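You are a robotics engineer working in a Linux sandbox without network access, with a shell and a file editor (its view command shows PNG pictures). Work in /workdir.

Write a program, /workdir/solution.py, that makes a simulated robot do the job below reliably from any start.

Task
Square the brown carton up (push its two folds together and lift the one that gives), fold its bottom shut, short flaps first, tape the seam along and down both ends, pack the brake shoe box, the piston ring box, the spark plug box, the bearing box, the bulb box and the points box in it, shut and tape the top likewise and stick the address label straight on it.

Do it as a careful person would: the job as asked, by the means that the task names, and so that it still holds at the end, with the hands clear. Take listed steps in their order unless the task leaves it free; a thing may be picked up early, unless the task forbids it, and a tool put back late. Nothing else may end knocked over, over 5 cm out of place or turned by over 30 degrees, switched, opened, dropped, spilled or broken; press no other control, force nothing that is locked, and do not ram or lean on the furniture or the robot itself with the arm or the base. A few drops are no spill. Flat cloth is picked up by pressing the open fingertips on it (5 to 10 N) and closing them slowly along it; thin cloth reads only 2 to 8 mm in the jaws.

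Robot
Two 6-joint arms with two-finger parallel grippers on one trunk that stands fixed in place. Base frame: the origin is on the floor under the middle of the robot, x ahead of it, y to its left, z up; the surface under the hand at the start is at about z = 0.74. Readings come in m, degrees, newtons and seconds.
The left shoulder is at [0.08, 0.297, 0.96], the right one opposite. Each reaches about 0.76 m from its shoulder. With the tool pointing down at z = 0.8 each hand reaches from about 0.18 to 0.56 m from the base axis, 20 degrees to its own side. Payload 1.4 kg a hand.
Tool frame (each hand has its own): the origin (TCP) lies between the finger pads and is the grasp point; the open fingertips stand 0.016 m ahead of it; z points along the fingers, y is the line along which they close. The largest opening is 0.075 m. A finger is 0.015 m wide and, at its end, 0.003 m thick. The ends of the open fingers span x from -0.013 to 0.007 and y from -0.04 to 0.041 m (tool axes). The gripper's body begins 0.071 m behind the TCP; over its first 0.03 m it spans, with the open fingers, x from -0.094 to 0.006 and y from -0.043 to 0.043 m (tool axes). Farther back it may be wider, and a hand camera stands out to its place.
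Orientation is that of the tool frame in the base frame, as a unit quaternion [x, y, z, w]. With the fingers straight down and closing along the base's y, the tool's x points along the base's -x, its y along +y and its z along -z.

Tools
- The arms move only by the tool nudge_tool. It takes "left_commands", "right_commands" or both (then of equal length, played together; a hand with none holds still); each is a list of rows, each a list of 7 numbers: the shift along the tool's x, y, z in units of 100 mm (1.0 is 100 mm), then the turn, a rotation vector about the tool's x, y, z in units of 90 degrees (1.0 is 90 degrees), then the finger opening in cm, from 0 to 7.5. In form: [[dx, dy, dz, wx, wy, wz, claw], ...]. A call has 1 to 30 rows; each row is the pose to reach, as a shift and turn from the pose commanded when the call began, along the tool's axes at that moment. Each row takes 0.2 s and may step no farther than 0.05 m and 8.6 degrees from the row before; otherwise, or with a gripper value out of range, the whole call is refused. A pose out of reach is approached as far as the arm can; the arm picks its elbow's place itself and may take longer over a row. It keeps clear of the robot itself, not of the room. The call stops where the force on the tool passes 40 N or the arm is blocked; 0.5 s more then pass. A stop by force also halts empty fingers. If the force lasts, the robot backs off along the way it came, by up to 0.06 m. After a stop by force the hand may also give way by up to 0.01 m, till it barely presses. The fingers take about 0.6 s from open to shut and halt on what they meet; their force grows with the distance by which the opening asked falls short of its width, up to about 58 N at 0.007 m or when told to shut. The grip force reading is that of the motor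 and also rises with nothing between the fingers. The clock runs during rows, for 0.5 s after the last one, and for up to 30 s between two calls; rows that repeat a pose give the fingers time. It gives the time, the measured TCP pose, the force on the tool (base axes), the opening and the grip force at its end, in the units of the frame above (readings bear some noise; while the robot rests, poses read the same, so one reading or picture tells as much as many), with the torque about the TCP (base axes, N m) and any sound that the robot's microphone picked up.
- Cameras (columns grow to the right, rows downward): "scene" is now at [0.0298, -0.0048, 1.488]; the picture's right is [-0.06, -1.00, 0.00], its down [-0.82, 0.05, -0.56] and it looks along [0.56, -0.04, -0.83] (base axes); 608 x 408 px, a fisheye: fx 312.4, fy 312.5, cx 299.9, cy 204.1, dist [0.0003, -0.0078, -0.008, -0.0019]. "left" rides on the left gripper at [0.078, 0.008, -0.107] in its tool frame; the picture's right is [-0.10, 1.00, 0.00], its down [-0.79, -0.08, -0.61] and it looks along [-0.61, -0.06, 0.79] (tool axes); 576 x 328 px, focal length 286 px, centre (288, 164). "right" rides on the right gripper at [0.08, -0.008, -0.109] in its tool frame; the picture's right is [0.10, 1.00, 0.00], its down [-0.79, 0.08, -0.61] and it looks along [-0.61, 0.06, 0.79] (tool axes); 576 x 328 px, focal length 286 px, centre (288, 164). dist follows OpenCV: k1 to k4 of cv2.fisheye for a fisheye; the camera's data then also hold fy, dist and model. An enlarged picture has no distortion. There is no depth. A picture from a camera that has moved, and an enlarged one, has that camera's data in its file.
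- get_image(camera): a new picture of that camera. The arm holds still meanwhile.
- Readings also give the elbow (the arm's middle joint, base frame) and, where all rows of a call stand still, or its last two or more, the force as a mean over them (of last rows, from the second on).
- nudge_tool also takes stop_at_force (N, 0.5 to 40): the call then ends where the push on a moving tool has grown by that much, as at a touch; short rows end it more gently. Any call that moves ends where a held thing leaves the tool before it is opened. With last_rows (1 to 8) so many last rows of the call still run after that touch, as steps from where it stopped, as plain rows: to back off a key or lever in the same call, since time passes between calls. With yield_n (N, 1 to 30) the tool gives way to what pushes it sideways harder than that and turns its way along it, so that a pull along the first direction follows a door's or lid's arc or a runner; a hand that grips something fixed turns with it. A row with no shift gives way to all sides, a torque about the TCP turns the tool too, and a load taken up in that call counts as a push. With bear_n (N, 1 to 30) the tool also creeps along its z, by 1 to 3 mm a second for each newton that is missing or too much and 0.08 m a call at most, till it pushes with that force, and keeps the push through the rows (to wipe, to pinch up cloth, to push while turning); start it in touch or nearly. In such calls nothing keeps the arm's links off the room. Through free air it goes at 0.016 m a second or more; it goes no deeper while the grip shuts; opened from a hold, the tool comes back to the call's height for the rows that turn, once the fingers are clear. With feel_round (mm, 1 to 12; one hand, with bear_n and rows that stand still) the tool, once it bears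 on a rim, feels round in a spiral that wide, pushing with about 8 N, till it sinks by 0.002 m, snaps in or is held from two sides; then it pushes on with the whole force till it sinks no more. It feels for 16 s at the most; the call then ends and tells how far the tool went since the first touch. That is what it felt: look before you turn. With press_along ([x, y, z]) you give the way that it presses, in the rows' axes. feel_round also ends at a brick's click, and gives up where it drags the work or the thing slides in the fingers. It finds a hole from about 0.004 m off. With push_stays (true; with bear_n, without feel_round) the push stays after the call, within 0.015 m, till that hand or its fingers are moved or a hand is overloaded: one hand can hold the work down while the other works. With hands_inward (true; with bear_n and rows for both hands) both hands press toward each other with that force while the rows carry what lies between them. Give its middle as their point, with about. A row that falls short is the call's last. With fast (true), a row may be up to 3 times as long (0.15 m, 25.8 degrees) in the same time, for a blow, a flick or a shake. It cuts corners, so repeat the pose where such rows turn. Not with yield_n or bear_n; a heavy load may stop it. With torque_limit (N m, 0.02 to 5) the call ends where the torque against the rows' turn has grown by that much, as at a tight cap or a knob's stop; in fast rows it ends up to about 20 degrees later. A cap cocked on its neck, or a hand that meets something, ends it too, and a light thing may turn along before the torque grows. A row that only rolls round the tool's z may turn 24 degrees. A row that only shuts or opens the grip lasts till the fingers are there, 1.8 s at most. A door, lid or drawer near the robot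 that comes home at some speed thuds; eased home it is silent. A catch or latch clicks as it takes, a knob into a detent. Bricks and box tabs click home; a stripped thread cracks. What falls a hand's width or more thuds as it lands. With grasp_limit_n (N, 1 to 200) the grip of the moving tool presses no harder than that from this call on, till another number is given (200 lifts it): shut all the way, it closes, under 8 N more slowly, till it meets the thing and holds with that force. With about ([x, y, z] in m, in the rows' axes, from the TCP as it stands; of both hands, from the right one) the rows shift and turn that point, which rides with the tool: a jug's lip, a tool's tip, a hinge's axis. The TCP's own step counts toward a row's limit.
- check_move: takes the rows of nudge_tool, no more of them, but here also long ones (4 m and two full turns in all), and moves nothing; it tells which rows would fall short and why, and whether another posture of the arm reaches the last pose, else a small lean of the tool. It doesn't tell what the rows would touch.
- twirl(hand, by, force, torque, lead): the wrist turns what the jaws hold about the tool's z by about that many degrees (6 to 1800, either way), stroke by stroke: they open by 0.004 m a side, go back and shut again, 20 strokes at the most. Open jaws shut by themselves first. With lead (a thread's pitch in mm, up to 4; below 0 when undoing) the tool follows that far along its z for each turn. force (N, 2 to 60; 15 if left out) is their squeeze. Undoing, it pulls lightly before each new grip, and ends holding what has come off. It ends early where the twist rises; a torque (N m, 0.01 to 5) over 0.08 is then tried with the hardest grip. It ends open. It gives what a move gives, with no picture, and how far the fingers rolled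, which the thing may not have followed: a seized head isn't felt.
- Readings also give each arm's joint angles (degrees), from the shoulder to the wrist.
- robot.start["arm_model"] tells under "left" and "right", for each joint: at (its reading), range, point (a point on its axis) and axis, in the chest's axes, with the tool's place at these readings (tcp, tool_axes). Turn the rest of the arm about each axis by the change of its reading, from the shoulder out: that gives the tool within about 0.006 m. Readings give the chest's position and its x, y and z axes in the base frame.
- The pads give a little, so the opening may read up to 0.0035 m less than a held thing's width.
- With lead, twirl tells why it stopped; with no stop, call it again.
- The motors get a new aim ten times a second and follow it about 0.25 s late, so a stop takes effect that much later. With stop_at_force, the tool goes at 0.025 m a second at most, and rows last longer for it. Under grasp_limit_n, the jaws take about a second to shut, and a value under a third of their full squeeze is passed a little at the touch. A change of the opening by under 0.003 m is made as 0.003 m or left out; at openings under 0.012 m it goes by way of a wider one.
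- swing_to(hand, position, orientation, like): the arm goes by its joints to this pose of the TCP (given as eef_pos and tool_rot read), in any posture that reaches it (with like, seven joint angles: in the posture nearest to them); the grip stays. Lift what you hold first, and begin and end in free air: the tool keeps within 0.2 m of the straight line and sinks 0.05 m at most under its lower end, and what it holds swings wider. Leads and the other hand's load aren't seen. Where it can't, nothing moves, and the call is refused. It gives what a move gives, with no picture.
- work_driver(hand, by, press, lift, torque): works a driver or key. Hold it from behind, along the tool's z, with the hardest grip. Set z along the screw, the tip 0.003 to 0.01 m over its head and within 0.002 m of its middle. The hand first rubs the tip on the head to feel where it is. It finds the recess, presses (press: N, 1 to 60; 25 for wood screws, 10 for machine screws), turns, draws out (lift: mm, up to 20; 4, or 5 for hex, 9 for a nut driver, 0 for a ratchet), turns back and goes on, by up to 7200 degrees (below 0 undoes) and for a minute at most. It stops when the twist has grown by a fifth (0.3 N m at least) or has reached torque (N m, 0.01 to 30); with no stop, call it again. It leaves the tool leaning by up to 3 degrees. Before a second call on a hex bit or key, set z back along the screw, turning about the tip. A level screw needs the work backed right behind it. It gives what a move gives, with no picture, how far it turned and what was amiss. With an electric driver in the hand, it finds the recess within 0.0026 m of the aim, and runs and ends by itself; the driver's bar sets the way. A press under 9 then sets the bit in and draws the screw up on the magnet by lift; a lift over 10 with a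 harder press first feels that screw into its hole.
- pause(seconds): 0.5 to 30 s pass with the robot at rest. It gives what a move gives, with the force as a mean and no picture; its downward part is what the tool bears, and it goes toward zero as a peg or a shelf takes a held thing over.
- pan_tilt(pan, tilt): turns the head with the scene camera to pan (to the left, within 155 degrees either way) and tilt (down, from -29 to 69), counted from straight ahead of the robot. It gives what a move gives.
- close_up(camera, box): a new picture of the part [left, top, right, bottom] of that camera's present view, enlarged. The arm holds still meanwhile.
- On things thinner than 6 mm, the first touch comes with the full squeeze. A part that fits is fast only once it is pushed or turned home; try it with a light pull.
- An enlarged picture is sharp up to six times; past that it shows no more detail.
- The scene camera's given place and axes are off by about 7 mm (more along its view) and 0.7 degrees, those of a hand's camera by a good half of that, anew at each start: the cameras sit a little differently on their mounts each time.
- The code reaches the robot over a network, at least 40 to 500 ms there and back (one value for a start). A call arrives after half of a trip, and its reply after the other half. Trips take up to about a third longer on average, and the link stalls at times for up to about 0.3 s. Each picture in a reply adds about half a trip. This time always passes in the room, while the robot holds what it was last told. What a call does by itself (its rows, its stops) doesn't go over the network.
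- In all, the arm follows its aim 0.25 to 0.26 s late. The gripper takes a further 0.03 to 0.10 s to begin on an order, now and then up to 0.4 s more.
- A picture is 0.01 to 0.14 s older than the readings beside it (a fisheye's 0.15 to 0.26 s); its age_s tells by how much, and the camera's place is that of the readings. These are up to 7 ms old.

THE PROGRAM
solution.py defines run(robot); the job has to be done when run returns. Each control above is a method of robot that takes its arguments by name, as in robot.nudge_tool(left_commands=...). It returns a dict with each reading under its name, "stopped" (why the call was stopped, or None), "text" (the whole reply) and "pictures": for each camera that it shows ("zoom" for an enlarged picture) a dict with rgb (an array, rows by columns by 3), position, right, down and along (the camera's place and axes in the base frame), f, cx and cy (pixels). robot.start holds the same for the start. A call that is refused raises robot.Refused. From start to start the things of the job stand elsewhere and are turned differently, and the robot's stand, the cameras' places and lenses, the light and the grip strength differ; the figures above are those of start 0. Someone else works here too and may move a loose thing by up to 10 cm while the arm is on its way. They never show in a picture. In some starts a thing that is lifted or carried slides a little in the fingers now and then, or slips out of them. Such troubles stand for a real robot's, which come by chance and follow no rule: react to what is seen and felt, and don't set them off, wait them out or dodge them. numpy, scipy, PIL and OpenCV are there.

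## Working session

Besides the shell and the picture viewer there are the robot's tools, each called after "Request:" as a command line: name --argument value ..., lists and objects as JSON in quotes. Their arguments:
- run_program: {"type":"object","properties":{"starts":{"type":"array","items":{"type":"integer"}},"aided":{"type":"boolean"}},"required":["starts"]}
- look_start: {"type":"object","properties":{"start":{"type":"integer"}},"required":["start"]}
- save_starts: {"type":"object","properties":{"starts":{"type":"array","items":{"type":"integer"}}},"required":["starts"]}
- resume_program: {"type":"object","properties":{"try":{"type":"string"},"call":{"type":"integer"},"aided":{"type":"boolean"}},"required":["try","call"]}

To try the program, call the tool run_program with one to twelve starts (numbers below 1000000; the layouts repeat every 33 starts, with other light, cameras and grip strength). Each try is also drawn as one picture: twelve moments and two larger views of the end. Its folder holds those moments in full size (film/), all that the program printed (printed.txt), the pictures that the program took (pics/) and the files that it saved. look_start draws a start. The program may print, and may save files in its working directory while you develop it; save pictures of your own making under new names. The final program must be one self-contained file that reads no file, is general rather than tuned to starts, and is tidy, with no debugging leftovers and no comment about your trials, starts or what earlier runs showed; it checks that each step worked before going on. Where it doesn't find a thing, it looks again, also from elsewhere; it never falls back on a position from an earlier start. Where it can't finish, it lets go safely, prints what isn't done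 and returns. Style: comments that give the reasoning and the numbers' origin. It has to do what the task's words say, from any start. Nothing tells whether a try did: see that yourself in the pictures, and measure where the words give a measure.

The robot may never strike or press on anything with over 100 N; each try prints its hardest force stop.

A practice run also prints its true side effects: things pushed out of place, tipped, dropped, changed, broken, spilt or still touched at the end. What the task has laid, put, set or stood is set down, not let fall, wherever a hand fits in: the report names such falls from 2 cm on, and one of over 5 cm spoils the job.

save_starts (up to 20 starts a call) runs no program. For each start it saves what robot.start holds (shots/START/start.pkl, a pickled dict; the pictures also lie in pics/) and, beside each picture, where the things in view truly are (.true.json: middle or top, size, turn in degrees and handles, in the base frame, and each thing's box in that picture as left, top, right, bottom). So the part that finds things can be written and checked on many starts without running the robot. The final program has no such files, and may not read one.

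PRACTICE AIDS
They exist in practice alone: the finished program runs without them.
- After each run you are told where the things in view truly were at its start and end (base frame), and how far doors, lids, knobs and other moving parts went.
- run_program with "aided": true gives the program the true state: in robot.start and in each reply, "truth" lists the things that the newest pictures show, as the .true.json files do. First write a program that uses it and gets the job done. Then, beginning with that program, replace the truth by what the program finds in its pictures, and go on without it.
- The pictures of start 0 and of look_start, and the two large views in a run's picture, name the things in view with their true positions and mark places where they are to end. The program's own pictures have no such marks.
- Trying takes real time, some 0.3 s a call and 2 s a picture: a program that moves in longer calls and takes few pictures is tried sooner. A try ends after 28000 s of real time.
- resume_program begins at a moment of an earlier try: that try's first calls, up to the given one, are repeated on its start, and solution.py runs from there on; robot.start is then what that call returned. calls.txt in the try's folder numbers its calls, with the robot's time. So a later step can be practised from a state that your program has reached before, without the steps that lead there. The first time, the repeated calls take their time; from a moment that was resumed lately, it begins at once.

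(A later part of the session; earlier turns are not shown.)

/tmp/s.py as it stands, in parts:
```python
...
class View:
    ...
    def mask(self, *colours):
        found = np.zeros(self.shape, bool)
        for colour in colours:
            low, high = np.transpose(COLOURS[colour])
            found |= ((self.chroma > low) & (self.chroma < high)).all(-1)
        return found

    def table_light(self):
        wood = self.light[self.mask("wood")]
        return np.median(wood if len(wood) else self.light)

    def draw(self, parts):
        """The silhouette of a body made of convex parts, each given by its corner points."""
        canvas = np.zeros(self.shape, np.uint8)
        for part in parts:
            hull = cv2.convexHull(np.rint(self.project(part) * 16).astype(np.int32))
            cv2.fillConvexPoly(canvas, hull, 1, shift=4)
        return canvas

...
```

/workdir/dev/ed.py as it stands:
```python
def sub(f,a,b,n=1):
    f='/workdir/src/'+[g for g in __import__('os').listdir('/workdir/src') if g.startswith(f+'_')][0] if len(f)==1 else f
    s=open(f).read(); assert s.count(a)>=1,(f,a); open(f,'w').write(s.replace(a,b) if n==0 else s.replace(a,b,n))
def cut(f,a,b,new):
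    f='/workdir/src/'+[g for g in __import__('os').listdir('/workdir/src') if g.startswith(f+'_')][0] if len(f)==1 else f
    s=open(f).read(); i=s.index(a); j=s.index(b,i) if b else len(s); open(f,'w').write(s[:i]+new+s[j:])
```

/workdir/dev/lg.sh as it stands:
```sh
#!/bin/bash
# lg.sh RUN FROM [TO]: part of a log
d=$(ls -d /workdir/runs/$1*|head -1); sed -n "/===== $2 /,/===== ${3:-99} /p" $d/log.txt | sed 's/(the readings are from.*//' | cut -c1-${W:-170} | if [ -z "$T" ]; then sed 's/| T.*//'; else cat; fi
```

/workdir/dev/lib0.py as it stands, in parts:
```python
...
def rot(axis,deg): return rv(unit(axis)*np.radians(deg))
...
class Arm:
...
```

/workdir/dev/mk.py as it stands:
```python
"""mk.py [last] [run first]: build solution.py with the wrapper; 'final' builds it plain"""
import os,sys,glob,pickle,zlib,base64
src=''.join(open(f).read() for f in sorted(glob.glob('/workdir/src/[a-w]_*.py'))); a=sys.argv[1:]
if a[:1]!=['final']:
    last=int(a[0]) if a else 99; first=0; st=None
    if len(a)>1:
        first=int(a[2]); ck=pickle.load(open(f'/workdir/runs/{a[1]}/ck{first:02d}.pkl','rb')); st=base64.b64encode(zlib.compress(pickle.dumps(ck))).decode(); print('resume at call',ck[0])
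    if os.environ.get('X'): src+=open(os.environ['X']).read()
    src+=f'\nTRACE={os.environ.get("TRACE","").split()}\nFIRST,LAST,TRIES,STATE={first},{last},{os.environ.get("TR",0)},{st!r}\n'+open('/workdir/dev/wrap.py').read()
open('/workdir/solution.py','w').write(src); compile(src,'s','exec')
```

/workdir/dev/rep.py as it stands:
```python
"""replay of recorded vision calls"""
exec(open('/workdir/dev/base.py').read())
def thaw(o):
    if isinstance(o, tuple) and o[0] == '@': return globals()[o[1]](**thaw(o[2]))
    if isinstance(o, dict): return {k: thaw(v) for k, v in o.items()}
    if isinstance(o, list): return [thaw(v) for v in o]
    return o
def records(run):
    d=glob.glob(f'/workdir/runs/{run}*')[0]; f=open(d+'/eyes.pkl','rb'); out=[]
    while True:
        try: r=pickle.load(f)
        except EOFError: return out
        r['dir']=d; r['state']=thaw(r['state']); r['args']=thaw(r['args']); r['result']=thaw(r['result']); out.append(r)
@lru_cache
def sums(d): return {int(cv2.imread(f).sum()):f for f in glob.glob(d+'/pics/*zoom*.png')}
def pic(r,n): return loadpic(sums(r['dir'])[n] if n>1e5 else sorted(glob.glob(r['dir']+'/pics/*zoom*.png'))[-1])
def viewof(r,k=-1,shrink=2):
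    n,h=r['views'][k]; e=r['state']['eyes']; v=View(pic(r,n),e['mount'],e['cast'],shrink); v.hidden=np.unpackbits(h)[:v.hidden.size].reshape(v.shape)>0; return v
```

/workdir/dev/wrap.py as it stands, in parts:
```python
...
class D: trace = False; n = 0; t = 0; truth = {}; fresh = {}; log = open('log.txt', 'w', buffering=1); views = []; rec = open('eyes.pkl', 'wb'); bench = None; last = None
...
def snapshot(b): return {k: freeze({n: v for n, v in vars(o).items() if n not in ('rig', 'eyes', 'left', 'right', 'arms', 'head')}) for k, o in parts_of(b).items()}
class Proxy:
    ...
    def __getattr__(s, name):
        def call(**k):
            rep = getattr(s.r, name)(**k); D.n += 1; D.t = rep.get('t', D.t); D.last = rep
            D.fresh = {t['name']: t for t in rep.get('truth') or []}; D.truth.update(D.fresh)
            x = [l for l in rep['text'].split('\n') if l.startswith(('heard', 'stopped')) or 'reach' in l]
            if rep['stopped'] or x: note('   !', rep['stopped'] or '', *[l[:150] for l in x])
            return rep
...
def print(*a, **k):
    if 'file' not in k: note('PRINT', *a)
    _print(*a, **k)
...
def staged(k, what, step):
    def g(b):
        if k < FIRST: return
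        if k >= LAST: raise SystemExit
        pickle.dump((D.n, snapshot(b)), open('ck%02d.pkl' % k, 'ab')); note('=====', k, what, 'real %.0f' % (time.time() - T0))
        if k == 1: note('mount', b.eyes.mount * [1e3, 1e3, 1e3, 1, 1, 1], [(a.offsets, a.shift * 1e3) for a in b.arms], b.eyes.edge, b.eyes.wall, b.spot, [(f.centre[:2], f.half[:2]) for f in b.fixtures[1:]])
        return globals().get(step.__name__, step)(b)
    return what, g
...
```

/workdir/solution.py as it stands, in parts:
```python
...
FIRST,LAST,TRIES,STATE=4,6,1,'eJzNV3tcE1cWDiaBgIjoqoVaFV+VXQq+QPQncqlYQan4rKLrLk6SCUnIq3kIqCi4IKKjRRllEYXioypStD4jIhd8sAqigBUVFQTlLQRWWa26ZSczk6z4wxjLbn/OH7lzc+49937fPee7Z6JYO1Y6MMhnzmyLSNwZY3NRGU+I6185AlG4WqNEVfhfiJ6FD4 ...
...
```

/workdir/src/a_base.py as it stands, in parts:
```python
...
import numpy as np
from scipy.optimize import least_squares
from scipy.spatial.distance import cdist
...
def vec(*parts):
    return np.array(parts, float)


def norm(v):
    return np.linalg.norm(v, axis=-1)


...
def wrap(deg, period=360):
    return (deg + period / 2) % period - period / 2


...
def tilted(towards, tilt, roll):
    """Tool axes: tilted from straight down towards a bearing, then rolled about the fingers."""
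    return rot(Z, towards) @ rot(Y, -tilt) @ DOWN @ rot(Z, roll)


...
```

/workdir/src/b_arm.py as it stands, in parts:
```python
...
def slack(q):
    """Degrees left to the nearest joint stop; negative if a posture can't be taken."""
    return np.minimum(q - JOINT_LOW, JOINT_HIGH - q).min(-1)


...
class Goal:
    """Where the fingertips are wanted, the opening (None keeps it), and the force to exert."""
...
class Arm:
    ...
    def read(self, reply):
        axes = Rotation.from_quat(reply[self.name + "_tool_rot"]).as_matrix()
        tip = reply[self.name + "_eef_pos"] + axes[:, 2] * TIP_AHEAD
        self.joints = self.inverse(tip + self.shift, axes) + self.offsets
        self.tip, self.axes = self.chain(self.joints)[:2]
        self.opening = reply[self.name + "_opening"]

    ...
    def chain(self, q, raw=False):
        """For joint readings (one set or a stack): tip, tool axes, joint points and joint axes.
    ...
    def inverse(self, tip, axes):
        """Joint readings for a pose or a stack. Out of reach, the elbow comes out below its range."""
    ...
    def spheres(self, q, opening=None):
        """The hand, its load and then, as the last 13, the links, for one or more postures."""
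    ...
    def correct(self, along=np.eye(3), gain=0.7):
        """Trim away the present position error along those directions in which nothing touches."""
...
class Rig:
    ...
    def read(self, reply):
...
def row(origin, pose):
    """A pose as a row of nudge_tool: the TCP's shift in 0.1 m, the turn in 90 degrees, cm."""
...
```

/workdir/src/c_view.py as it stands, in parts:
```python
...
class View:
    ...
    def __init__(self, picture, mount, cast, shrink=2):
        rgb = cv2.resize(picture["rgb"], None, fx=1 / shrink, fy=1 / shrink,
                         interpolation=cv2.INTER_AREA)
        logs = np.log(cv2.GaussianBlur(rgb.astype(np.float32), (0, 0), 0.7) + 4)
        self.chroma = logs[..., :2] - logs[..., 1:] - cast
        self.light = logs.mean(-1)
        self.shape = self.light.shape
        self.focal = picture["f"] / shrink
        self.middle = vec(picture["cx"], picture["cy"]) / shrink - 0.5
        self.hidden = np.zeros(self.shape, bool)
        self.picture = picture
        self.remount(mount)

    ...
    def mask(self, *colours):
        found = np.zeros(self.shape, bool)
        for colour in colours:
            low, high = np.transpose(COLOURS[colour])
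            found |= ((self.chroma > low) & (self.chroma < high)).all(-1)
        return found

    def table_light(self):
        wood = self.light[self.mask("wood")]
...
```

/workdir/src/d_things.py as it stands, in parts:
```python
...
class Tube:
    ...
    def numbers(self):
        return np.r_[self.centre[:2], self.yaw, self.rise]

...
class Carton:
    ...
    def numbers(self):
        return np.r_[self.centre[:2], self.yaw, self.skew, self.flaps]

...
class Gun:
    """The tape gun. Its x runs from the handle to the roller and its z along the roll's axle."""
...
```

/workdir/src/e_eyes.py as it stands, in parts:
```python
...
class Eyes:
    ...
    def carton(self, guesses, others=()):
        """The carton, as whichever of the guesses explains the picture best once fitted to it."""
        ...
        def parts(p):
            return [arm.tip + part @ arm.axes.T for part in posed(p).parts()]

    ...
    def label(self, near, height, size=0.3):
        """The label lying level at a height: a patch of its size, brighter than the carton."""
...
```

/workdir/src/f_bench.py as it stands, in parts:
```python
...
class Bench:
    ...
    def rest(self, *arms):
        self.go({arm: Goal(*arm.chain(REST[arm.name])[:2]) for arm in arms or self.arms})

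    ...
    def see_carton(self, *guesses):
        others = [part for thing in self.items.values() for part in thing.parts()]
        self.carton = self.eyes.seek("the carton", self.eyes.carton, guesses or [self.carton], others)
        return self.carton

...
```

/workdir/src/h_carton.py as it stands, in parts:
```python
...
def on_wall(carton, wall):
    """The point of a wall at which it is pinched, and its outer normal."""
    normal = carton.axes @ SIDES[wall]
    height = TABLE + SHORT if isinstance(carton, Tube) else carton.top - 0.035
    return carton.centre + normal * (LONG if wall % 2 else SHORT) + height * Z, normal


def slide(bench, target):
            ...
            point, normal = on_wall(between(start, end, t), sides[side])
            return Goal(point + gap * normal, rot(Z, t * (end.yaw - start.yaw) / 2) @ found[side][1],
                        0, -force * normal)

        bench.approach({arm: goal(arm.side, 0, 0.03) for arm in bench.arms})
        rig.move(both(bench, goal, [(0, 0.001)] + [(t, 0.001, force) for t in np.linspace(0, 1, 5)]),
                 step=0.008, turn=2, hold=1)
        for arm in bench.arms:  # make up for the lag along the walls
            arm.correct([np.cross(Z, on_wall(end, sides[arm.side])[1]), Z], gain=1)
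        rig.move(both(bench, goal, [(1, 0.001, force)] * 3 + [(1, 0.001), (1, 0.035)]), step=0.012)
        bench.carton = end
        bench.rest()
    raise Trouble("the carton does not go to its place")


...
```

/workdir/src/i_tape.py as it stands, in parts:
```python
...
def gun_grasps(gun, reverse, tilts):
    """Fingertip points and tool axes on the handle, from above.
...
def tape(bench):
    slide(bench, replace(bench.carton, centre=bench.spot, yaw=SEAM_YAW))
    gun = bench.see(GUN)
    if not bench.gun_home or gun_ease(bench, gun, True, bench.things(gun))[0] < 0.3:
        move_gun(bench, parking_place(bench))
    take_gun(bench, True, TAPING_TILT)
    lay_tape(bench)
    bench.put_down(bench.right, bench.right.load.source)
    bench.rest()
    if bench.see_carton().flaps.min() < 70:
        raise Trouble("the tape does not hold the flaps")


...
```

```bash
cd /workdir; W=190 T=1 dev/lg.sh 072_start0 5 | grep -v "^[0-9]* *[0-9.]* *T\[" | head -60; cd dev; TR=1 python mk.py 7 072_start0 6
```

```text
344  557.4 ===== 5 folding the long bottom flaps real 35
344  557.4 > slide
345  557.4 carton Carton [ 0.408  0.033 13.    -2.438 -3.75  90.     1.25  90.   ] T[0.412 0.037 0.866] y13 t90 lbf=89 rbf=96 rw=88
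347  564.6      l [0.377 0.172 0.882] e[1 1 0] r1 o0.0 r [ 0.441 -0.105  0.883] e[ 1 -1  1] r1 o0.0 | T[0.412 0.037 0.866] y13 t90 lbf=89 rbf=96 rw=88
348  564.6 carton Carton [ 0.408  0.033 13.    -2.438 -3.75  90.     1.25  90.   ] T[0.412 0.037 0.866] y13 t90 lbf=89 rbf=96 rw=88
349  568.6      l [0.341 0.118 0.883] e[3 0 1] r2 F5 o0.0 r [ 0.484 -0.062  0.876] e[ 3 -7 -6] r3 F5 o0.0 | T[0.415 0.032 0.866] y38 t90 lbf=89 rbf=96 rw=87
350  570.9      l [0.315 0.139 0.879] e[-1 -5 -3] r1 o0.0 r [ 0.5   -0.078  0.885] e[-3  4  3] r1 o0.0 | T[0.413 0.034 0.866] y40 t90 lbf=89 rbf=96 rw=87
352  577.2 carton Carton [ 0.41  0.03 39.25 -2.25 -3.75 90.    1.25 90.  ] T[0.413 0.034 0.866] y40 t90 lbf=89 rbf=96 rw=87
354  585.4      l [0.495 0.098 0.884] e[2 1 2] r1 o0.0 r [ 0.326 -0.039  0.879] e[-1 -2 -3] r0 o0.0 | T[0.413 0.034 0.866] y40 t90 lbf=89 rbf=96 rw=87
355  586.4      l [0.493 0.098 0.881] e[ 0  1 -1] r1 o0.0 r [ 0.328 -0.037  0.881] e[ 0  0 -1] r0 o0.0 | T[0.413 0.034 0.866] y40 t90 lbf=89 rbf=96 rw=87
356  586.4 carton Carton [ 0.41   0.03  39.5   -2.438 -3.75  90.     1.25  90.   ] T[0.413 0.034 0.866] y40 t90 lbf=89 rbf=96 rw=87
357  590.5      l [0.449 0.103 0.873] e[ 7  2 -9] r3 F5 o0.0 r [ 0.375 -0.039  0.885] e[-3  2  3] r1 F5 o0.0 | T[0.417 0.033 0.866] y63 t90 lbf=89 rbf=96 rw=87
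358  592.6      l [0.446 0.13  0.887] e[-9 -2  5] r0 o0.0 r [ 0.37  -0.07   0.876] e[ 5  2 -6] r1 o0.0 | T[0.413 0.033 0.866] y72 t90 lbf=89 rbf=96 rw=87
360  596.7 carton Carton [ 0.41  0.03 72.5  -3.   -3.75 90.    0.   90.  ] T[0.413 0.033 0.866] y72 t90 lbf=89 rbf=96 rw=87
362  604.4      l [0.443 0.132 0.882] e[1 0 0] r1 o0.0 r [ 0.378 -0.072  0.883] e[0 0 1] r1 o0.0 | T[0.413 0.033 0.866] y72 t90 lbf=89 rbf=96 rw=87
363  604.4 carton Carton [ 0.41   0.03  72.25  -2.625 -3.75  90.     0.    90.   ] T[0.413 0.033 0.866] y72 t90 lbf=89 rbf=96 rw=87
364  607.6      l [0.44  0.106 0.878] e[-1  5 -4] r1 F5 o0.0 r [ 0.385 -0.045  0.879] e[ 7 -4 -3] r2 F5 o0.0 | T[0.419 0.031 0.866] y71 t88 lbf=89 rbf=96 rw=87
365  609.8      l [0.455 0.126 0.886] e[-1 -6  4] r0 o0.0 r [ 0.355 -0.066  0.88 ] e[-9  6 -2] r0 o0.0 | T[0.413 0.031 0.866] y64 t90 lbf=89 rbf=95 rw=87
367  616.0 carton Carton [ 0.411  0.028 63.5   -2.625 -3.75  90.     1.25  90.   ] T[0.413 0.031 0.866] y64 t90 lbf=89 rbf=95 rw=87
367  616.0 > break_long_flaps
369  621.4      l [0.472 0.143 0.948] e[0 0 1] r1 o74.9 r [ 0.354 -0.09   0.948] e[1 0 0] r1 o74.9 | T[0.413 0.031 0.866] y64 t90 lbf=89 rbf=95 rw=87
371  621.4 carton Carton [ 0.411  0.027 63.5   -1.5   -3.75  90.     1.25  90.   ] T[0.413 0.031 0.866] y64 t90 lbf=89 rbf=95 rw=87
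372  623.2      l [0.462 0.123 0.936] e[ 0  0 -8] r1 o74.9 r [ 0.357 -0.07   0.941] e[-7 -1 -3] r0 o74.9 | T[0.413 0.03  0.866] y64 t90 lbf=89 rbf=95 rw=87
374  624.3      l [0.455 0.111 0.944] e[-2 -1  0] r1 F4 o74.5 r [ 0.363 -0.059  0.945] e[-6 -1  1] r1 F4 o74.9 | T[0.412 0.028 0.866] y64 t90 bbf=10 fbf=9 lbf=89 rbf=95 rw=87
376  625.6      l [0.441 0.087 0.95 ] e[-7 -7  7] r3 F7 o74.5 r [ 0.377 -0.037  0.952] e[-1  3  8] r3 F7 o74.9 | T[0.411 0.029 0.866] y66 t90 bbf=30 fbf=28 lbf=89 rbf=95 rw=87
378  626.9      l [0.437 0.077 0.946] e[-1  1  2] r2 F10 o74.9 r [ 0.385 -0.025  0.946] e[-1 -3  2] r2 F10 o74.9 | T[0.413 0.025 0.866] y67 t90 bbf=38 fbf=42 lbf=89 rbf=95 rw=87
380  628.7      l [0.44  0.071 0.94 ] e[ 4  1 14] r3 F7 o74.9 r [ 0.391 -0.017  0.939] e[ 2 -1 13] r3 F7 o74.9 | T[0.416 0.027 0.866] y66 t90 bbf=52 fbf=56 lbf=89 rbf=95 rw=87
382  630.2      l [0.44  0.066 0.932] e[ 6  0 12] r3 F6 o74.9 r [ 0.393 -0.012  0.932] e[ 2  1 11] r4 F6 o74.9 | T[0.416 0.027 0.866] y66 t90 bbf=65 fbf=67 lbf=89 rbf=95 rw=87
385  634.6      l [0.446 0.071 0.929] e[10  1  3] r4 o74.9 r [ 0.39  -0.015  0.926] e[1 2 0] r2 o74.9 | T[0.417 0.029 0.866] y66 t90 bbf=62 fbf=66 lbf=89 rbf=95 rw=87
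387  635.9      l [0.446 0.079 0.934] e[  3  -5 -12] r3 o74.9 r [ 0.384 -0.024  0.934] e[  2   6 -13] r1 o74.9 | T[0.416 0.028 0.866] y66 t90 bbf=47 fbf=51 lbf=89 rbf=95 rw=88
389  637.6      l [0.468 0.14  0.948] e[ -4  -3 -20] r1 o74.9 r [ 0.354 -0.086  0.945] e[  0   3 -23] r1 o74.9 | T[0.416 0.028 0.866] y66 t90 bbf=35 fbf=36 lbf=89 rbf=95 rw=88
392  641.6 carton Carton [ 0.413  0.023 65.25  -1.312 25.    90.    43.75  90.   ] T[0.416 0.028 0.866] y66 t90 bbf=35 fbf=36 lbf=89 rbf=95 rw=88
392  641.6 > press_long_flaps
394  648.1      l [0.454 0.112 0.979] e[0 1 1] r1 o0.0 r [ 0.372 -0.066  0.977] e[ 0 -1 -1] r1 o0.0 | T[0.416 0.028 0.866] y66 t90 bbf=35 fbf=36 lbf=89 rbf=95 rw=88
395  648.1 carton Carton [ 0.414  0.024 65.    -1.875 22.5   90.    41.25  90.   ] T[0.416 0.028 0.866] y66 t90 bbf=35 fbf=36 lbf=89 rbf=95 rw=88
396  652.5      l [0.426 0.053 0.918] e[ 2  5 -3] r2 F7 o0.0 r [ 0.394 -0.009  0.921] e[-8 -8  0] r3 F7 o0.0 | T[0.414 0.024 0.866] y66 t90 bbf=89 fbf=90 lbf=90 rbf=95 rw=88
398  659.3      l [0.459 0.127 0.982] e[-3 -3 -4] r1 o0.0 r [ 0.366 -0.08   0.981] e[ 2  3 -5] r1 o0.0 | T[0.414 0.024 0.866] y66 t90 bbf=51 fbf=51 lbf=89 rbf=95 rw=88
401  663.0 carton None T[0.414 0.024 0.866] y66 t90 bbf=51 fbf=51 lbf=89 rbf=95 rw=88
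405  668.8 carton None T[0.414 0.024 0.866] y66 t90 bbf=51 fbf=51 lbf=89 rbf=95 rw=88
409  674.5 carton Carton [ 0.411  0.023 66.5   -1.875 48.75  76.25  55.    90.   ] T[0.414 0.024 0.866] y66 t90 bbf=51 fbf=51 lbf=89 rbf=95 rw=88
411  679.7 END real 210Traceback (most recent call last):
  File "/workdir/dev/mk.py", line 7, in <module>
    first=int(a[2]); ck=pickle.load(open(f'/workdir/runs/{a[1]}/ck{first:02d}.pkl','rb')); st=base64.b64encode(zlib.compress(pickle.dumps(ck))).decode(); print('resume at call',ck[0])
                                    ~~~~^^^^^^^^^^^^^^^^^^^^^^^^^^^^^^^^^^^^^^^^^^^^^^^^
FileNotFoundError: [Errno 2] No such file or directory: '/workdir/runs/072_start0/ck06.pkl'
```

```bash
cd /workdir/dev; python - <<'E'
from ed import *
sub('/workdir/dev/wrap.py',"""        if k >= LAST: raise SystemExit
        pickle.dump((D.n, snapshot(b)), open('ck%02d.pkl' % k, 'ab')); note""","""        pickle.dump((D.n, snapshot(b)), open('ck%02d.pkl' % k, 'ab'))
        if k >= LAST: raise SystemExit
        note""")
E
cd ../runs/072_start0; cat > /workdir/dev/ov.py <<'E'
"""ov.py run n1 n2..: overlays side by side"""
import cv2,numpy as np,glob,sys
d=glob.glob('/workdir/runs/%s*'%sys.argv[1])[0]; ims=[]
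for n in sys.argv[2:]:
    f=glob.glob(d+'/o%03d_*'%int(n)) if n.isdigit() else glob.glob(d+'/'+n)
    im=cv2.imread(f[0]); ims.append(cv2.resize(im,(int(440*im.shape[1]/im.shape[0]),440)))
rows=[np.hstack(ims[i:i+3]) for i in range(0,len(ims),3)]; W=max(r.shape[1] for r in rows)
cv2.imwrite('/workdir/v/m.png',np.vstack([np.pad(r,((0,0),(0,W-r.shape[1]),(0,0))) for r in rows]))
E
python /workdir/dev/ov.py 072 392 401 409
```

```text
(no output)
```

View /workdir/v/m.png

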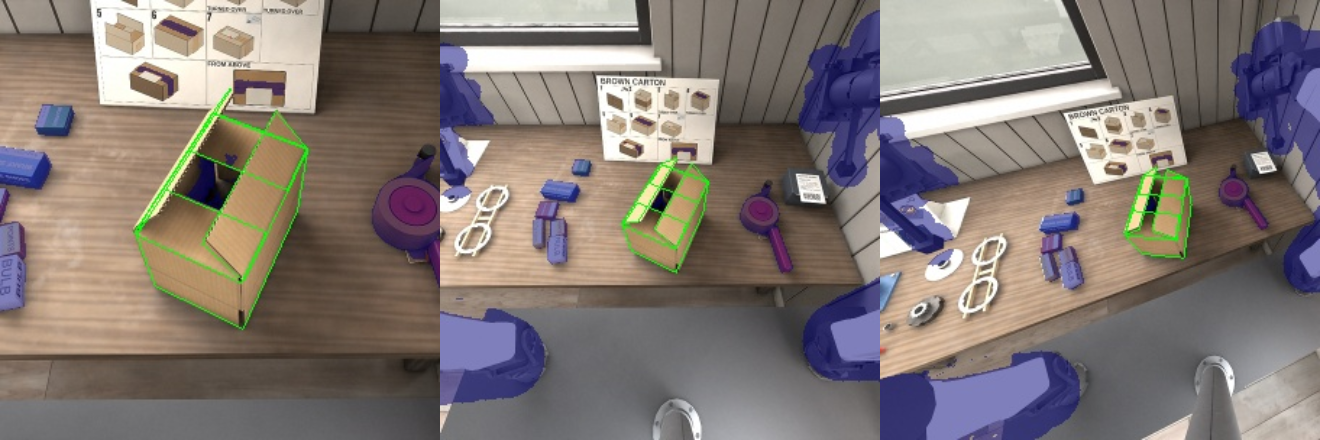

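```bash
cd /workdir/dev; cat > v1.py <<'E'
exec(open('rep.py').read())
R=[r for r in records('072') if r['name']=='carton']
ims=[]
for r in R[-5:-2]:
    view=viewof(r,0); guesses,others=r['args']
    view.hidden |= (view.draw(others) > 0) | view.mask("orange")
    card = view.mask("card") & ~view.hidden
    shape=cv2.erode(view.draw(guesses[0].parts()),None,iterations=2)>0
    rgb=cv2.resize(view.picture['rgb'],view.shape[::-1],interpolation=cv2.INTER_AREA)
    bad=shape&~card&~view.hidden
    print(r['n'],shape.sum(),bad.sum(),np.percentile(rgb[bad],[10,50,90],axis=0),np.percentile(view.chroma[bad],[10,50,90],axis=0).T, view.table_light(), np.percentile(view.light[bad],[10,50,90]))
    o=rgb[...,::-1].copy(); o[bad]=(0,0,255); ims.append(np.vstack([rgb[...,::-1],o]))
cv2.imwrite('/workdir/v/m.png',np.hstack(ims))
E
python v1.py
```

```text
392 10436 609 [[ 30.   23.8  18. ]
 [253.  232.  177. ]
 [255.  243.  188. ]] [[0.046 0.08  0.218]
 [0.183 0.301 0.317]] 4.6012053 [3.384 5.336 5.431]
395 10483 242 [[  6.1   4.    2.1]
 [ 42.   37.   33. ]
 [157.7 136.7 118.8]] [[0.116 0.172 0.28 ]
 [0.152 0.228 0.314]] 4.586827 [2.131 3.718 4.617]
401 10554 1655 [[ 65.  49.  36.]
 [254. 232. 174.]
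 [255. 240. 180.]] [[0.063 0.084 0.146]
 [0.301 0.33  0.337]] 4.599488 [3.939 5.398 5.417]
```

View /workdir/v/m.png

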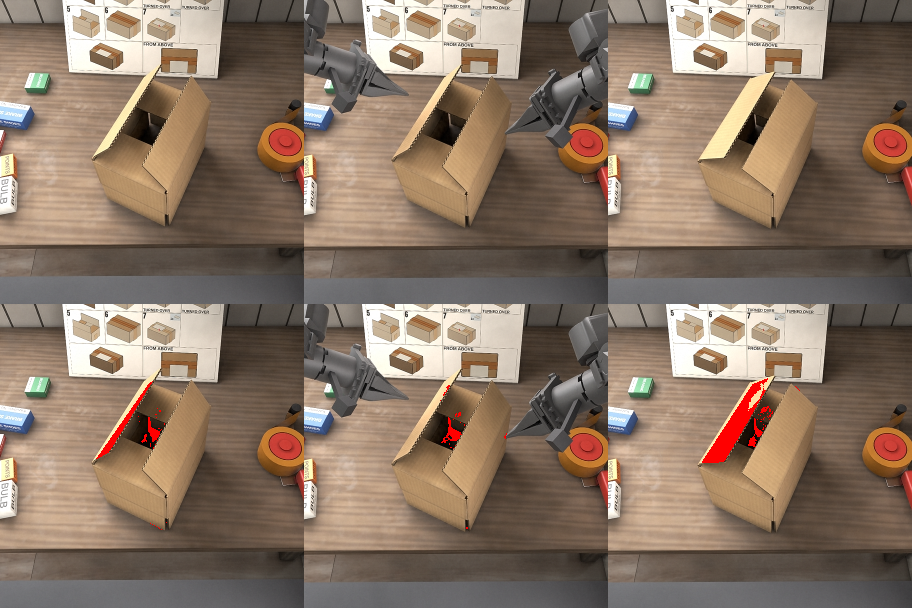

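```bash
cd /workdir/dev; python - <<'E'
from ed import *
sub('a',"from scipy.optimize","from scipy.ndimage import binary_closing, binary_fill_holes\nfrom scipy.optimize")
sub('c',"        self.light = logs.mean(-1)\n","        self.light = logs.mean(-1)\n        self.glare = rgb[..., 0] > 243  # the red is cut off there, and with it log(R/G)\n")
sub('c',"""            found |= ((self.chroma > low) & (self.chroma < high)).all(-1)
""","""            found |= ((self.chroma > low) & (self.chroma < high)).all(-1)
            if colour == "card":
                found |= self.glare & (self.chroma[..., 1] > 0.2) & (self.chroma[..., 1] < high[1])
""")
sub('e',"""            card = view.mask("card") & ~view.hidden
""","""            card = view.mask("card") & ~view.hidden
            # What the card encloses is its dark inside, the boxes in it or the label.
            view.hidden |= (view.glare | binary_fill_holes(binary_closing(card, iterations=2))) & ~card
""")
sub('h','''            arm.correct([np.cross(Z, on_wall(end, sides[arm.side])[1]), Z], gain=1)''','''            arm.correct([np.cross(Z, on_wall(end, sides[arm.side])[1]), Z], gain=0.6)''')
E
cat > v1.py <<'E'
exec(open('rep.py').read())
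class RE(Eyes):
    def __init__(s,r): s.r=r; s.k=0; vars(s).update(r['state']['eyes'])
    def view(s,*a,**k):
        v=viewof(s.r,min(s.k,len(s.r['views'])-1),k.get('shrink',2)); s.k+=1; s.v=v; return v
for run in sys.argv[1:]:
  for r in records(run):
    if r['name']!='carton' or r['views'][0][0]<1e5: continue
    t=time.time(); e=RE(r); c=e.carton(*r['args']); T=r['truth']
    print(r['n'],e.k,c and c.numbers(), r['result'] and r['result'].numbers(),'%.1fs'%(time.time()-t))
E
python v1.py 072
```

```text
333 1 [ 0.406  0.029 11.5   -3.938 -2.5    0.     0.    -1.25 ] [ 0.406  0.029 11.5   -3.938 -2.5    0.     0.    -1.25 ] 0.5s
339 1 [ 0.406  0.029 11.25  -3.375 -2.5    0.     0.    -1.25 ] [ 0.406  0.029 11.25  -3.375 -2.5    0.     0.    -1.25 ] 0.3s
344 1 [ 0.408  0.033 13.    -2.438 -3.75  90.     0.    90.   ] [ 0.408  0.033 13.    -2.438 -3.75  90.     0.    90.   ] 1.0s
345 1 [ 0.408  0.033 13.    -2.438 -3.75  90.     1.25  90.   ] [ 0.408  0.033 13.    -2.438 -3.75  90.     1.25  90.   ] 0.4s
348 1 [ 0.408  0.033 13.    -2.438 -3.75  90.     1.25  90.   ] [ 0.408  0.033 13.    -2.438 -3.75  90.     1.25  90.   ] 0.4s
352 1 [ 0.41  0.03 39.25 -2.25 -3.75 90.    1.25 90.  ] [ 0.41  0.03 39.25 -2.25 -3.75 90.    1.25 90.  ] 0.6s
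356 1 [ 0.41   0.03  39.25  -1.875 -3.75  90.     1.25  90.   ] [ 0.41   0.03  39.5   -2.438 -3.75  90.     1.25  90.   ] 0.3s
360 1 [ 0.411  0.03  72.25  -2.625 -3.75  90.    -1.25  90.   ] [ 0.41  0.03 72.5  -3.   -3.75 90.    0.   90.  ] 0.4s
363 1 [ 0.41  0.03 72.25 -2.25 -3.75 90.    0.   90.  ] [ 0.41   0.03  72.25  -2.625 -3.75  90.     0.    90.   ] 0.3s
367 1 [ 0.411  0.028 63.5   -2.625 -3.75  90.     1.25  90.   ] [ 0.411  0.028 63.5   -2.625 -3.75  90.     1.25  90.   ] 0.6s
371 1 [ 0.411  0.027 63.5   -1.5   -3.75  90.     1.25  90.   ] [ 0.411  0.027 63.5   -1.5   -3.75  90.     1.25  90.   ] 0.4s
392 1 [ 0.413  0.026 65.5   -2.25  32.5   78.75  38.75  80.   ] [ 0.413  0.023 65.25  -1.312 25.    90.    43.75  90.   ] 0.4s
395 1 [ 0.415  0.026 65.5   -1.875 32.5   90.    38.75  90.   ] [ 0.414  0.024 65.    -1.875 22.5   90.    41.25  90.   ] 0.5s
401 1 [ 0.412  0.022 65.75  -2.062 47.5   90.    55.    90.   ] None 0.4s
405 1 [ 0.413  0.017 66.75  -2.062 45.    72.5   55.    76.25 ] None 0.5s
409 1 [ 0.412  0.025 66.    -2.438 48.75  90.    55.    90.   ] [ 0.411  0.023 66.5   -1.875 48.75  76.25  55.    90.   ] 0.8s
```

```bash
cd /workdir/dev; python - <<'E'
from ed import *
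sub('i',"bench.see_carton().flaps.min() < 70","bench.see_carton().flaps[::2].min() < 70")
E
TR=1 TRACE="lay_tape" python mk.py 7 069_start0 4
```

```text
resume at call 330
```

Request:
resume_program --try "069_start0" --call 330 --aided true

```text
start 0: the program ran to its end; ended at 677 s after 72 calls; force stops 0; side effects: pk gun is still touched; picture: runs/073_start0/film.png
truly, at the start (base frame, m): brown carton middle [0.344, 0.078, 0.742], turned -83.0 degrees; brake shoe box middle [0.569, 0.407, 0.758], turned 79.0 degrees; brown carton inside top [0.299, 0.073, 0.818], turned -83.0 degrees; piston ring box middle [0.601, 0.225, 0.749], turned -52.0 degrees; spark plug box middle [0.479, 0.257, 0.753], turned 71.0 degrees; bearing box middle [0.683, 0.36, 0.751], turned 177.0 degrees; bulb box middle [0.35, 0.361, 0.759], turned -169.0 degrees; points box middle [0.346, 0.254, 0.752], turned 110.0 degrees; address label middle [0.535, -0.438, 0.815], turned -96.0 degrees; brown carton back bottom flap middle [0.273, -0.081, 0.751], turned to 0.0 degrees (shut 90.0, open 0.0); brown carton back wall middle [0.361, -0.071, 0.751], turned to 178.0 degrees (shut 90.0, open 0.0); brown carton front bottom flap middle [0.255, 0.068, 0.742], turned to 0.0 degrees (shut 90.0, open 0.0); brown carton left bottom flap middle [0.255, 0.103, 0.748], turned to 0.0 degrees (shut 90.0, open 0.0); brown carton left wall middle [0.339, 0.113, 0.748], turned to 2.0 degrees (shut 90.0, open 0.0); brown carton back top flap middle [0.449, -0.06, 0.751], turned to 0.0 degrees (shut 90.0, open 0.0); brown carton left top flap middle [0.424, 0.123, 0.748], turned to 0.0 degrees (shut 90.0, open 0.0)
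truly, at the end (base frame, m): brown carton middle [0.389, -0.045, 0.866], turned -20.0 degrees; brake shoe box middle [0.57, 0.41, 0.758], turned 79.0 degrees; brown carton inside top [0.416, 0.027, 0.911], turned -20.0 degrees; piston ring box middle [0.496, 0.437, 0.749], turned 0.0 degrees; spark plug box middle [0.407, 0.437, 0.753], turned 16.0 degrees; bearing box middle [0.683, 0.36, 0.751], turned 177.0 degrees; bulb box middle [0.35, 0.361, 0.759], turned -169.0 degrees; points box middle [0.422, 0.377, 0.752], turned -164.0 degrees; address label middle [0.535, -0.438, 0.815], turned -96.0 degrees; red tape gun middle [0.314, -0.297, 0.795], turned -47.0 degrees; brown carton front top flap middle [0.389, -0.045, 0.778], turned to 0.2 degrees (shut 90.0, open 0.0); brown carton front bottom flap middle [0.4, -0.017, 0.941], turned to 51.5 degrees (shut 90.0, open 0.0); brown carton left top flap middle [0.314, 0.065, 0.782], turned to 0.6 degrees (shut 90.0, open 0.0); brown carton left wall middle [0.314, 0.065, 0.866], turned to 87.4 degrees (shut 90.0, open 0.0); label feeder middle [0.561, -0.441, 0.777], turned -96.0 degrees; brown carton left bottom flap middle [0.349, 0.05, 0.912], turned to 91.9 degrees (shut 90.0, open 0.0)
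truly, parts that move: brown carton back bottom flap turns from 90 (shut) to 0 (open) degrees: 0 at the start, -1.5 to 90.4 on the way, 51.3 at the end; brown carton back wall turns from 90 (shut) to 0 (open) degrees: 178 at the start, 92.5 to 178 on the way, 92.6 at the end; brown carton front bottom flap turns from 90 (shut) to 0 (open) degrees: 0 at the start, -1.5 to 90.4 on the way, 51.5 at the end; brown carton left bottom flap turns from 90 (shut) to 0 (open) degrees: 0 at the start, 0 to 156.2 on the way, 91.9 at the end; brown carton left wall turns from 90 (shut) to 0 (open) degrees: 2 at the start, 2 to 87.5 on the way, 87.4 at the end; brown carton back top flap turns from 90 (shut) to 0 (open) degrees: 0 at the start, 0 to 1 on the way, 1 at the end; brown carton left top flap turns from 90 (shut) to 0 (open) degrees: 0 at the start, 0 to 0.6 on the way, 0.6 at the end; brown carton right bottom flap turns from 90 (shut) to 0 (open) degrees: -0.1 at the start, -0.1 to 158.4 on the way, 93.3 at the end
Stopped: a pose was out of reach. Not done: taping the bottom, laying the carton down, standing it upright, packing the boxes, folding the short top flaps, folding the long top flaps, taping the top, sticking on the label, putting the tape gun back
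calls 402 t 677.1 real 201
```

```bash
cd /workdir; W=260 dev/lg.sh 073_start0 6 | head -40; cd dev; python ov.py 073 $(ls ../runs/073_start0 | grep gun | cut -c2-4 | head -2)
```

```text
385  642.1 ===== 6 taping the bottom real 146
385  642.1 > slide
386  642.1 carton Carton [ 0.415  0.025 69.5   -2.062 48.75  90.    55.    90.   ] T[0.415 0.027 0.866] y70 t90 bbf=51 fbf=52 lbf=92 rbf=93 rw=87
387  642.1 gun [ 0.425 -0.287  0.769] y6 err [-3. -5.  0.] 0
387  642.1 > move_gun
387  642.1 > take_gun False
389  657.4 gun [ 0.425 -0.287  0.769] y6 err [-3. -5.  0.] 0
390  658.8      r [ 0.379 -0.309  0.788] e[ 3 -1  5] r1 o59.7 
391  659.8      r [ 0.376 -0.309  0.784] e[1 0 1] r0 o59.7 
392  661.6      r [ 0.376 -0.308  0.748] e[0 0 0] r1 o59.7 
393  662.6      r [ 0.376 -0.308  0.748] e[0 0 0] r1 o59.7 
394  664.6      r [ 0.376 -0.307  0.748] e[0 1 0] r0 o21.8 
395  666.8      r [ 0.567 -0.319  0.835] e[-4  2 -9] r0 o21.8 
397  672.4      r [ 0.374 -0.433  0.801] e[ 3 -2  7] r1 o21.8 
398  673.3      r [ 0.373 -0.433  0.796] e[ 1 -2  2] r1 o21.8 
399  674.3      r [ 0.373 -0.433  0.796] e[ 1 -2  2] r1 o21.8 
400  675.3      r [ 0.373 -0.433  0.796] e[ 1 -2  2] r1 o21.8 
401  676.3      r [ 0.373 -0.433  0.796] e[ 1 -2  2] r1 o21.8 
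402  677.1    !  right hand out of reach, approached as far as the arm can: row 1 (row 1: the arm would meet the robot's body; short by 0.006 m and 0.0 degrees)
402  677.1      r [ 0.373 -0.433  0.796] e[0 0 0] r0 o21.8 
402  677.1 PRINT Stopped: a pose was out of reach. Not done: taping the bottom, laying the carton down, standing it upright, packing the boxes, folding the short top flaps, folding the long top flaps, taping the top, sticking on the label, putting the tape gun
402  677.1 END real 201
```

```bash
cd /workdir/dev; ls ../runs/073_start0/film; python ov.py 073 "film/$(ls ../runs/073_start0/film | tail -2 | head -1)" "film/$(ls ../runs/073_start0/film | tail -1)"; cat > k5.py <<'E'
exec(open('base.py').read())
R=Arm('right'); R.aim=Goal(0,0,.022)
gun=Gun(vec(.31,-.3,.795),rot(Z,-47))
for t in (0,10,20,30):
    (tip,),(ax,)=gun_grasps(gun,False,[t]); q=R.inverse(tip,ax); S=R.spheres(q); print(t,tip,q.round()); print(S[-16:-8]); print(R.chain(q)[2])
E
python k5.py | head -40; grep -n "robot's body\|own shoulder\|0.075" geo.py kin.py lib0.py lib1.py | head
```

```text
00_530s.png
01_531s.png
02_531s.png
03_563s.png
04_563s.png
05_596s.png
06_596s.png
07_628s.png
08_628s.png
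09_662s.png
10_662s.png
11_677s.png
0 [ 0.253 -0.263  0.774] [  1.   8. 145.  27.  90.  48.]
[[ 0.189 -0.205  0.912  0.013]
 [ 0.219 -0.226  0.914  0.007]
 [ 0.24  -0.248  0.914  0.007]
 [ 0.283 -0.295  0.956  0.035]
 [ 0.333 -0.294  0.956  0.035]
 [ 0.283 -0.295  1.03   0.046]
 [ 0.25  -0.296  1.068  0.046]
 [ 0.217 -0.296  1.107  0.046]]
[[ 0.06  -0.3    0.96 ]
 [ 0.08  -0.3    0.96 ]
 [ 0.118 -0.299  1.221]
 [ 0.283 -0.295  1.03 ]
 [ 0.283 -0.295  0.956]
 [ 0.283 -0.295  0.956]]
10 [ 0.258 -0.268  0.774] [  7.   3. 150.  22.  98.  53.]
[[ 0.178 -0.194  0.895  0.013]
 [ 0.208 -0.214  0.903  0.007]
 [ 0.228 -0.236  0.908  0.007]
 [ 0.266 -0.276  0.961  0.035]
 [ 0.316 -0.271  0.966  0.035]
 [ 0.258 -0.277  1.035  0.046]
 [ 0.225 -0.281  1.073  0.046]
 [ 0.192 -0.285  1.11   0.046]]
[[ 0.06  -0.3    0.96 ]
 [ 0.08  -0.298  0.96 ]
 [ 0.092 -0.296  1.224]
 [ 0.258 -0.277  1.035]
 [ 0.266 -0.276  0.961]
 [ 0.266 -0.276  0.961]]
20 [ 0.263 -0.273  0.774] [ 13.  -1. 154.  17. 107.  58.]
[[ 0.17  -0.185  0.874  0.013]
 [ 0.198 -0.204  0.888  0.007]
 [ 0.218 -0.224  0.899  0.007]
 [ 0.249 -0.258  0.96   0.035]
 [ 0.297 -0.247  0.969  0.035]
 [ 0.236 -0.261  1.033  0.046]
 [ 0.204 -0.268  1.071  0.046]
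 [ 0.171 -0.275  1.109  0.046]]
[[ 0.06  -0.3    0.96 ]
```

View /workdir/v/m.png

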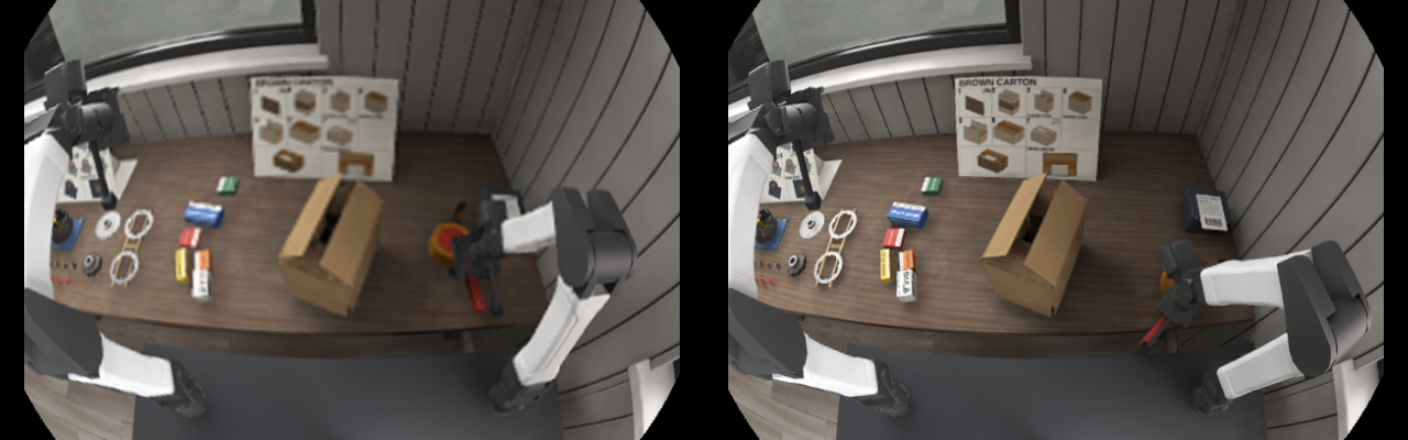

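```bash
cd /workdir/dev; cat > x3.py <<'E'
def x_test(bench):
    bench.rest()
    arm=bench.right; rng=np.random.default_rng(1); out=[]
    while len(out)<500:
        tip=vec(rng.uniform(.14,.36),rng.uniform(-.42,.1),rng.uniform(.745,.95)); axes=tilted(rng.uniform(-180,180),rng.uniform(0,60),rng.uniform(-180,180))
        q=arm.inverse(tip,axes)
        if slack(q)<3 or (q[2]<125 and norm(tip[:2])>.25): continue
        g=Goal(*arm.chain(q,raw=True)[:2],0.03)
        try: t=bench.rig.robot.check_move(right_commands=[row(arm.sent,g)])['text']
        except Exception as e: t='EXC'+str(e)
        out.append((q,t))
    pickle.dump(out,open('probe.pkl','wb'))
STEPS=(('test',x_test),)
E
cat > /tmp/p.py <<'E'
import re
s=open('/workdir/dev/wrap.py').read()
s=s.replace("rep = getattr(s.r, name)(**k); D.n += 1;","rep = getattr(s.r, name)(**k)\n            if name == 'check_move': return rep\n            D.n += 1;")
open('/workdir/dev/wrap.py','w').write(s)
E
python /tmp/p.py; X=x3.py python mk.py 1
```

```text
(no output)
```

Request:
run_program --starts '[0]'

```text
start 0: the program ran to its end; ended at 44 s after 501 calls; force stops 0; side effects: none; picture: runs/074_start0/film.png
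truly, at the start (base frame, m): brown carton middle [0.344, 0.078, 0.742], turned -83.0 degrees; brake shoe box middle [0.569, 0.407, 0.758], turned 79.0 degrees; brown carton inside top [0.299, 0.073, 0.818], turned -83.0 degrees; piston ring box middle [0.601, 0.225, 0.749], turned -52.0 degrees; spark plug box middle [0.479, 0.257, 0.753], turned 71.0 degrees; bearing box middle [0.683, 0.36, 0.751], turned 177.0 degrees; bulb box middle [0.35, 0.361, 0.759], turned -169.0 degrees; points box middle [0.346, 0.254, 0.752], turned 110.0 degrees; address label middle [0.535, -0.438, 0.815], turned -96.0 degrees; brown carton back bottom flap middle [0.273, -0.081, 0.751], turned to 0.0 degrees (shut 90.0, open 0.0); brown carton back wall middle [0.361, -0.071, 0.751], turned to 178.0 degrees (shut 90.0, open 0.0); brown carton front bottom flap middle [0.255, 0.068, 0.742], turned to 0.0 degrees (shut 90.0, open 0.0); brown carton left bottom flap middle [0.255, 0.103, 0.748], turned to 0.0 degrees (shut 90.0, open 0.0); brown carton left wall middle [0.339, 0.113, 0.748], turned to 2.0 degrees (shut 90.0, open 0.0); brown carton back top flap middle [0.449, -0.06, 0.751], turned to 0.0 degrees (shut 90.0, open 0.0); brown carton left top flap middle [0.424, 0.123, 0.748], turned to 0.0 degrees (shut 90.0, open 0.0)
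truly, at the end (base frame, m): brown carton middle [0.344, 0.078, 0.742], turned -83.0 degrees; brake shoe box middle [0.569, 0.407, 0.758], turned 79.0 degrees; brown carton inside top [0.299, 0.073, 0.818], turned -83.0 degrees; piston ring box middle [0.601, 0.225, 0.749], turned -52.0 degrees; spark plug box middle [0.479, 0.257, 0.753], turned 71.0 degrees; bearing box middle [0.683, 0.36, 0.751], turned 177.0 degrees; bulb box middle [0.35, 0.361, 0.759], turned -169.0 degrees; points box middle [0.346, 0.254, 0.752], turned 110.0 degrees; address label middle [0.535, -0.438, 0.815], turned -96.0 degrees; red tape gun middle [0.428, -0.282, 0.769], turned 6.0 degrees; label feeder middle [0.561, -0.441, 0.777], turned -96.0 degrees
truly, parts that move: brown carton back bottom flap turns from 90 (shut) to 0 (open) degrees: 0 at the start, 0 to 0 on the way, 0 at the end; brown carton back wall turns from 90 (shut) to 0 (open) degrees: 178 at the start, 178 to 178 on the way, 178 at the end; brown carton front bottom flap turns from 90 (shut) to 0 (open) degrees: 0 at the start, 0 to 0 on the way, 0 at the end; brown carton left bottom flap turns from 90 (shut) to 0 (open) degrees: 0 at the start, 0 to 0 on the way, 0 at the end; brown carton left wall turns from 90 (shut) to 0 (open) degrees: 2 at the start, 2 to 2 on the way, 2 at the end; brown carton back top flap turns from 90 (shut) to 0 (open) degrees: 0 at the start, 0 to 0 on the way, 0 at the end; brown carton left top flap turns from 90 (shut) to 0 (open) degrees: 0 at the start, 0 to 0 on the way, 0 at the end
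Done.
calls 1 t 4.0 real 79
```

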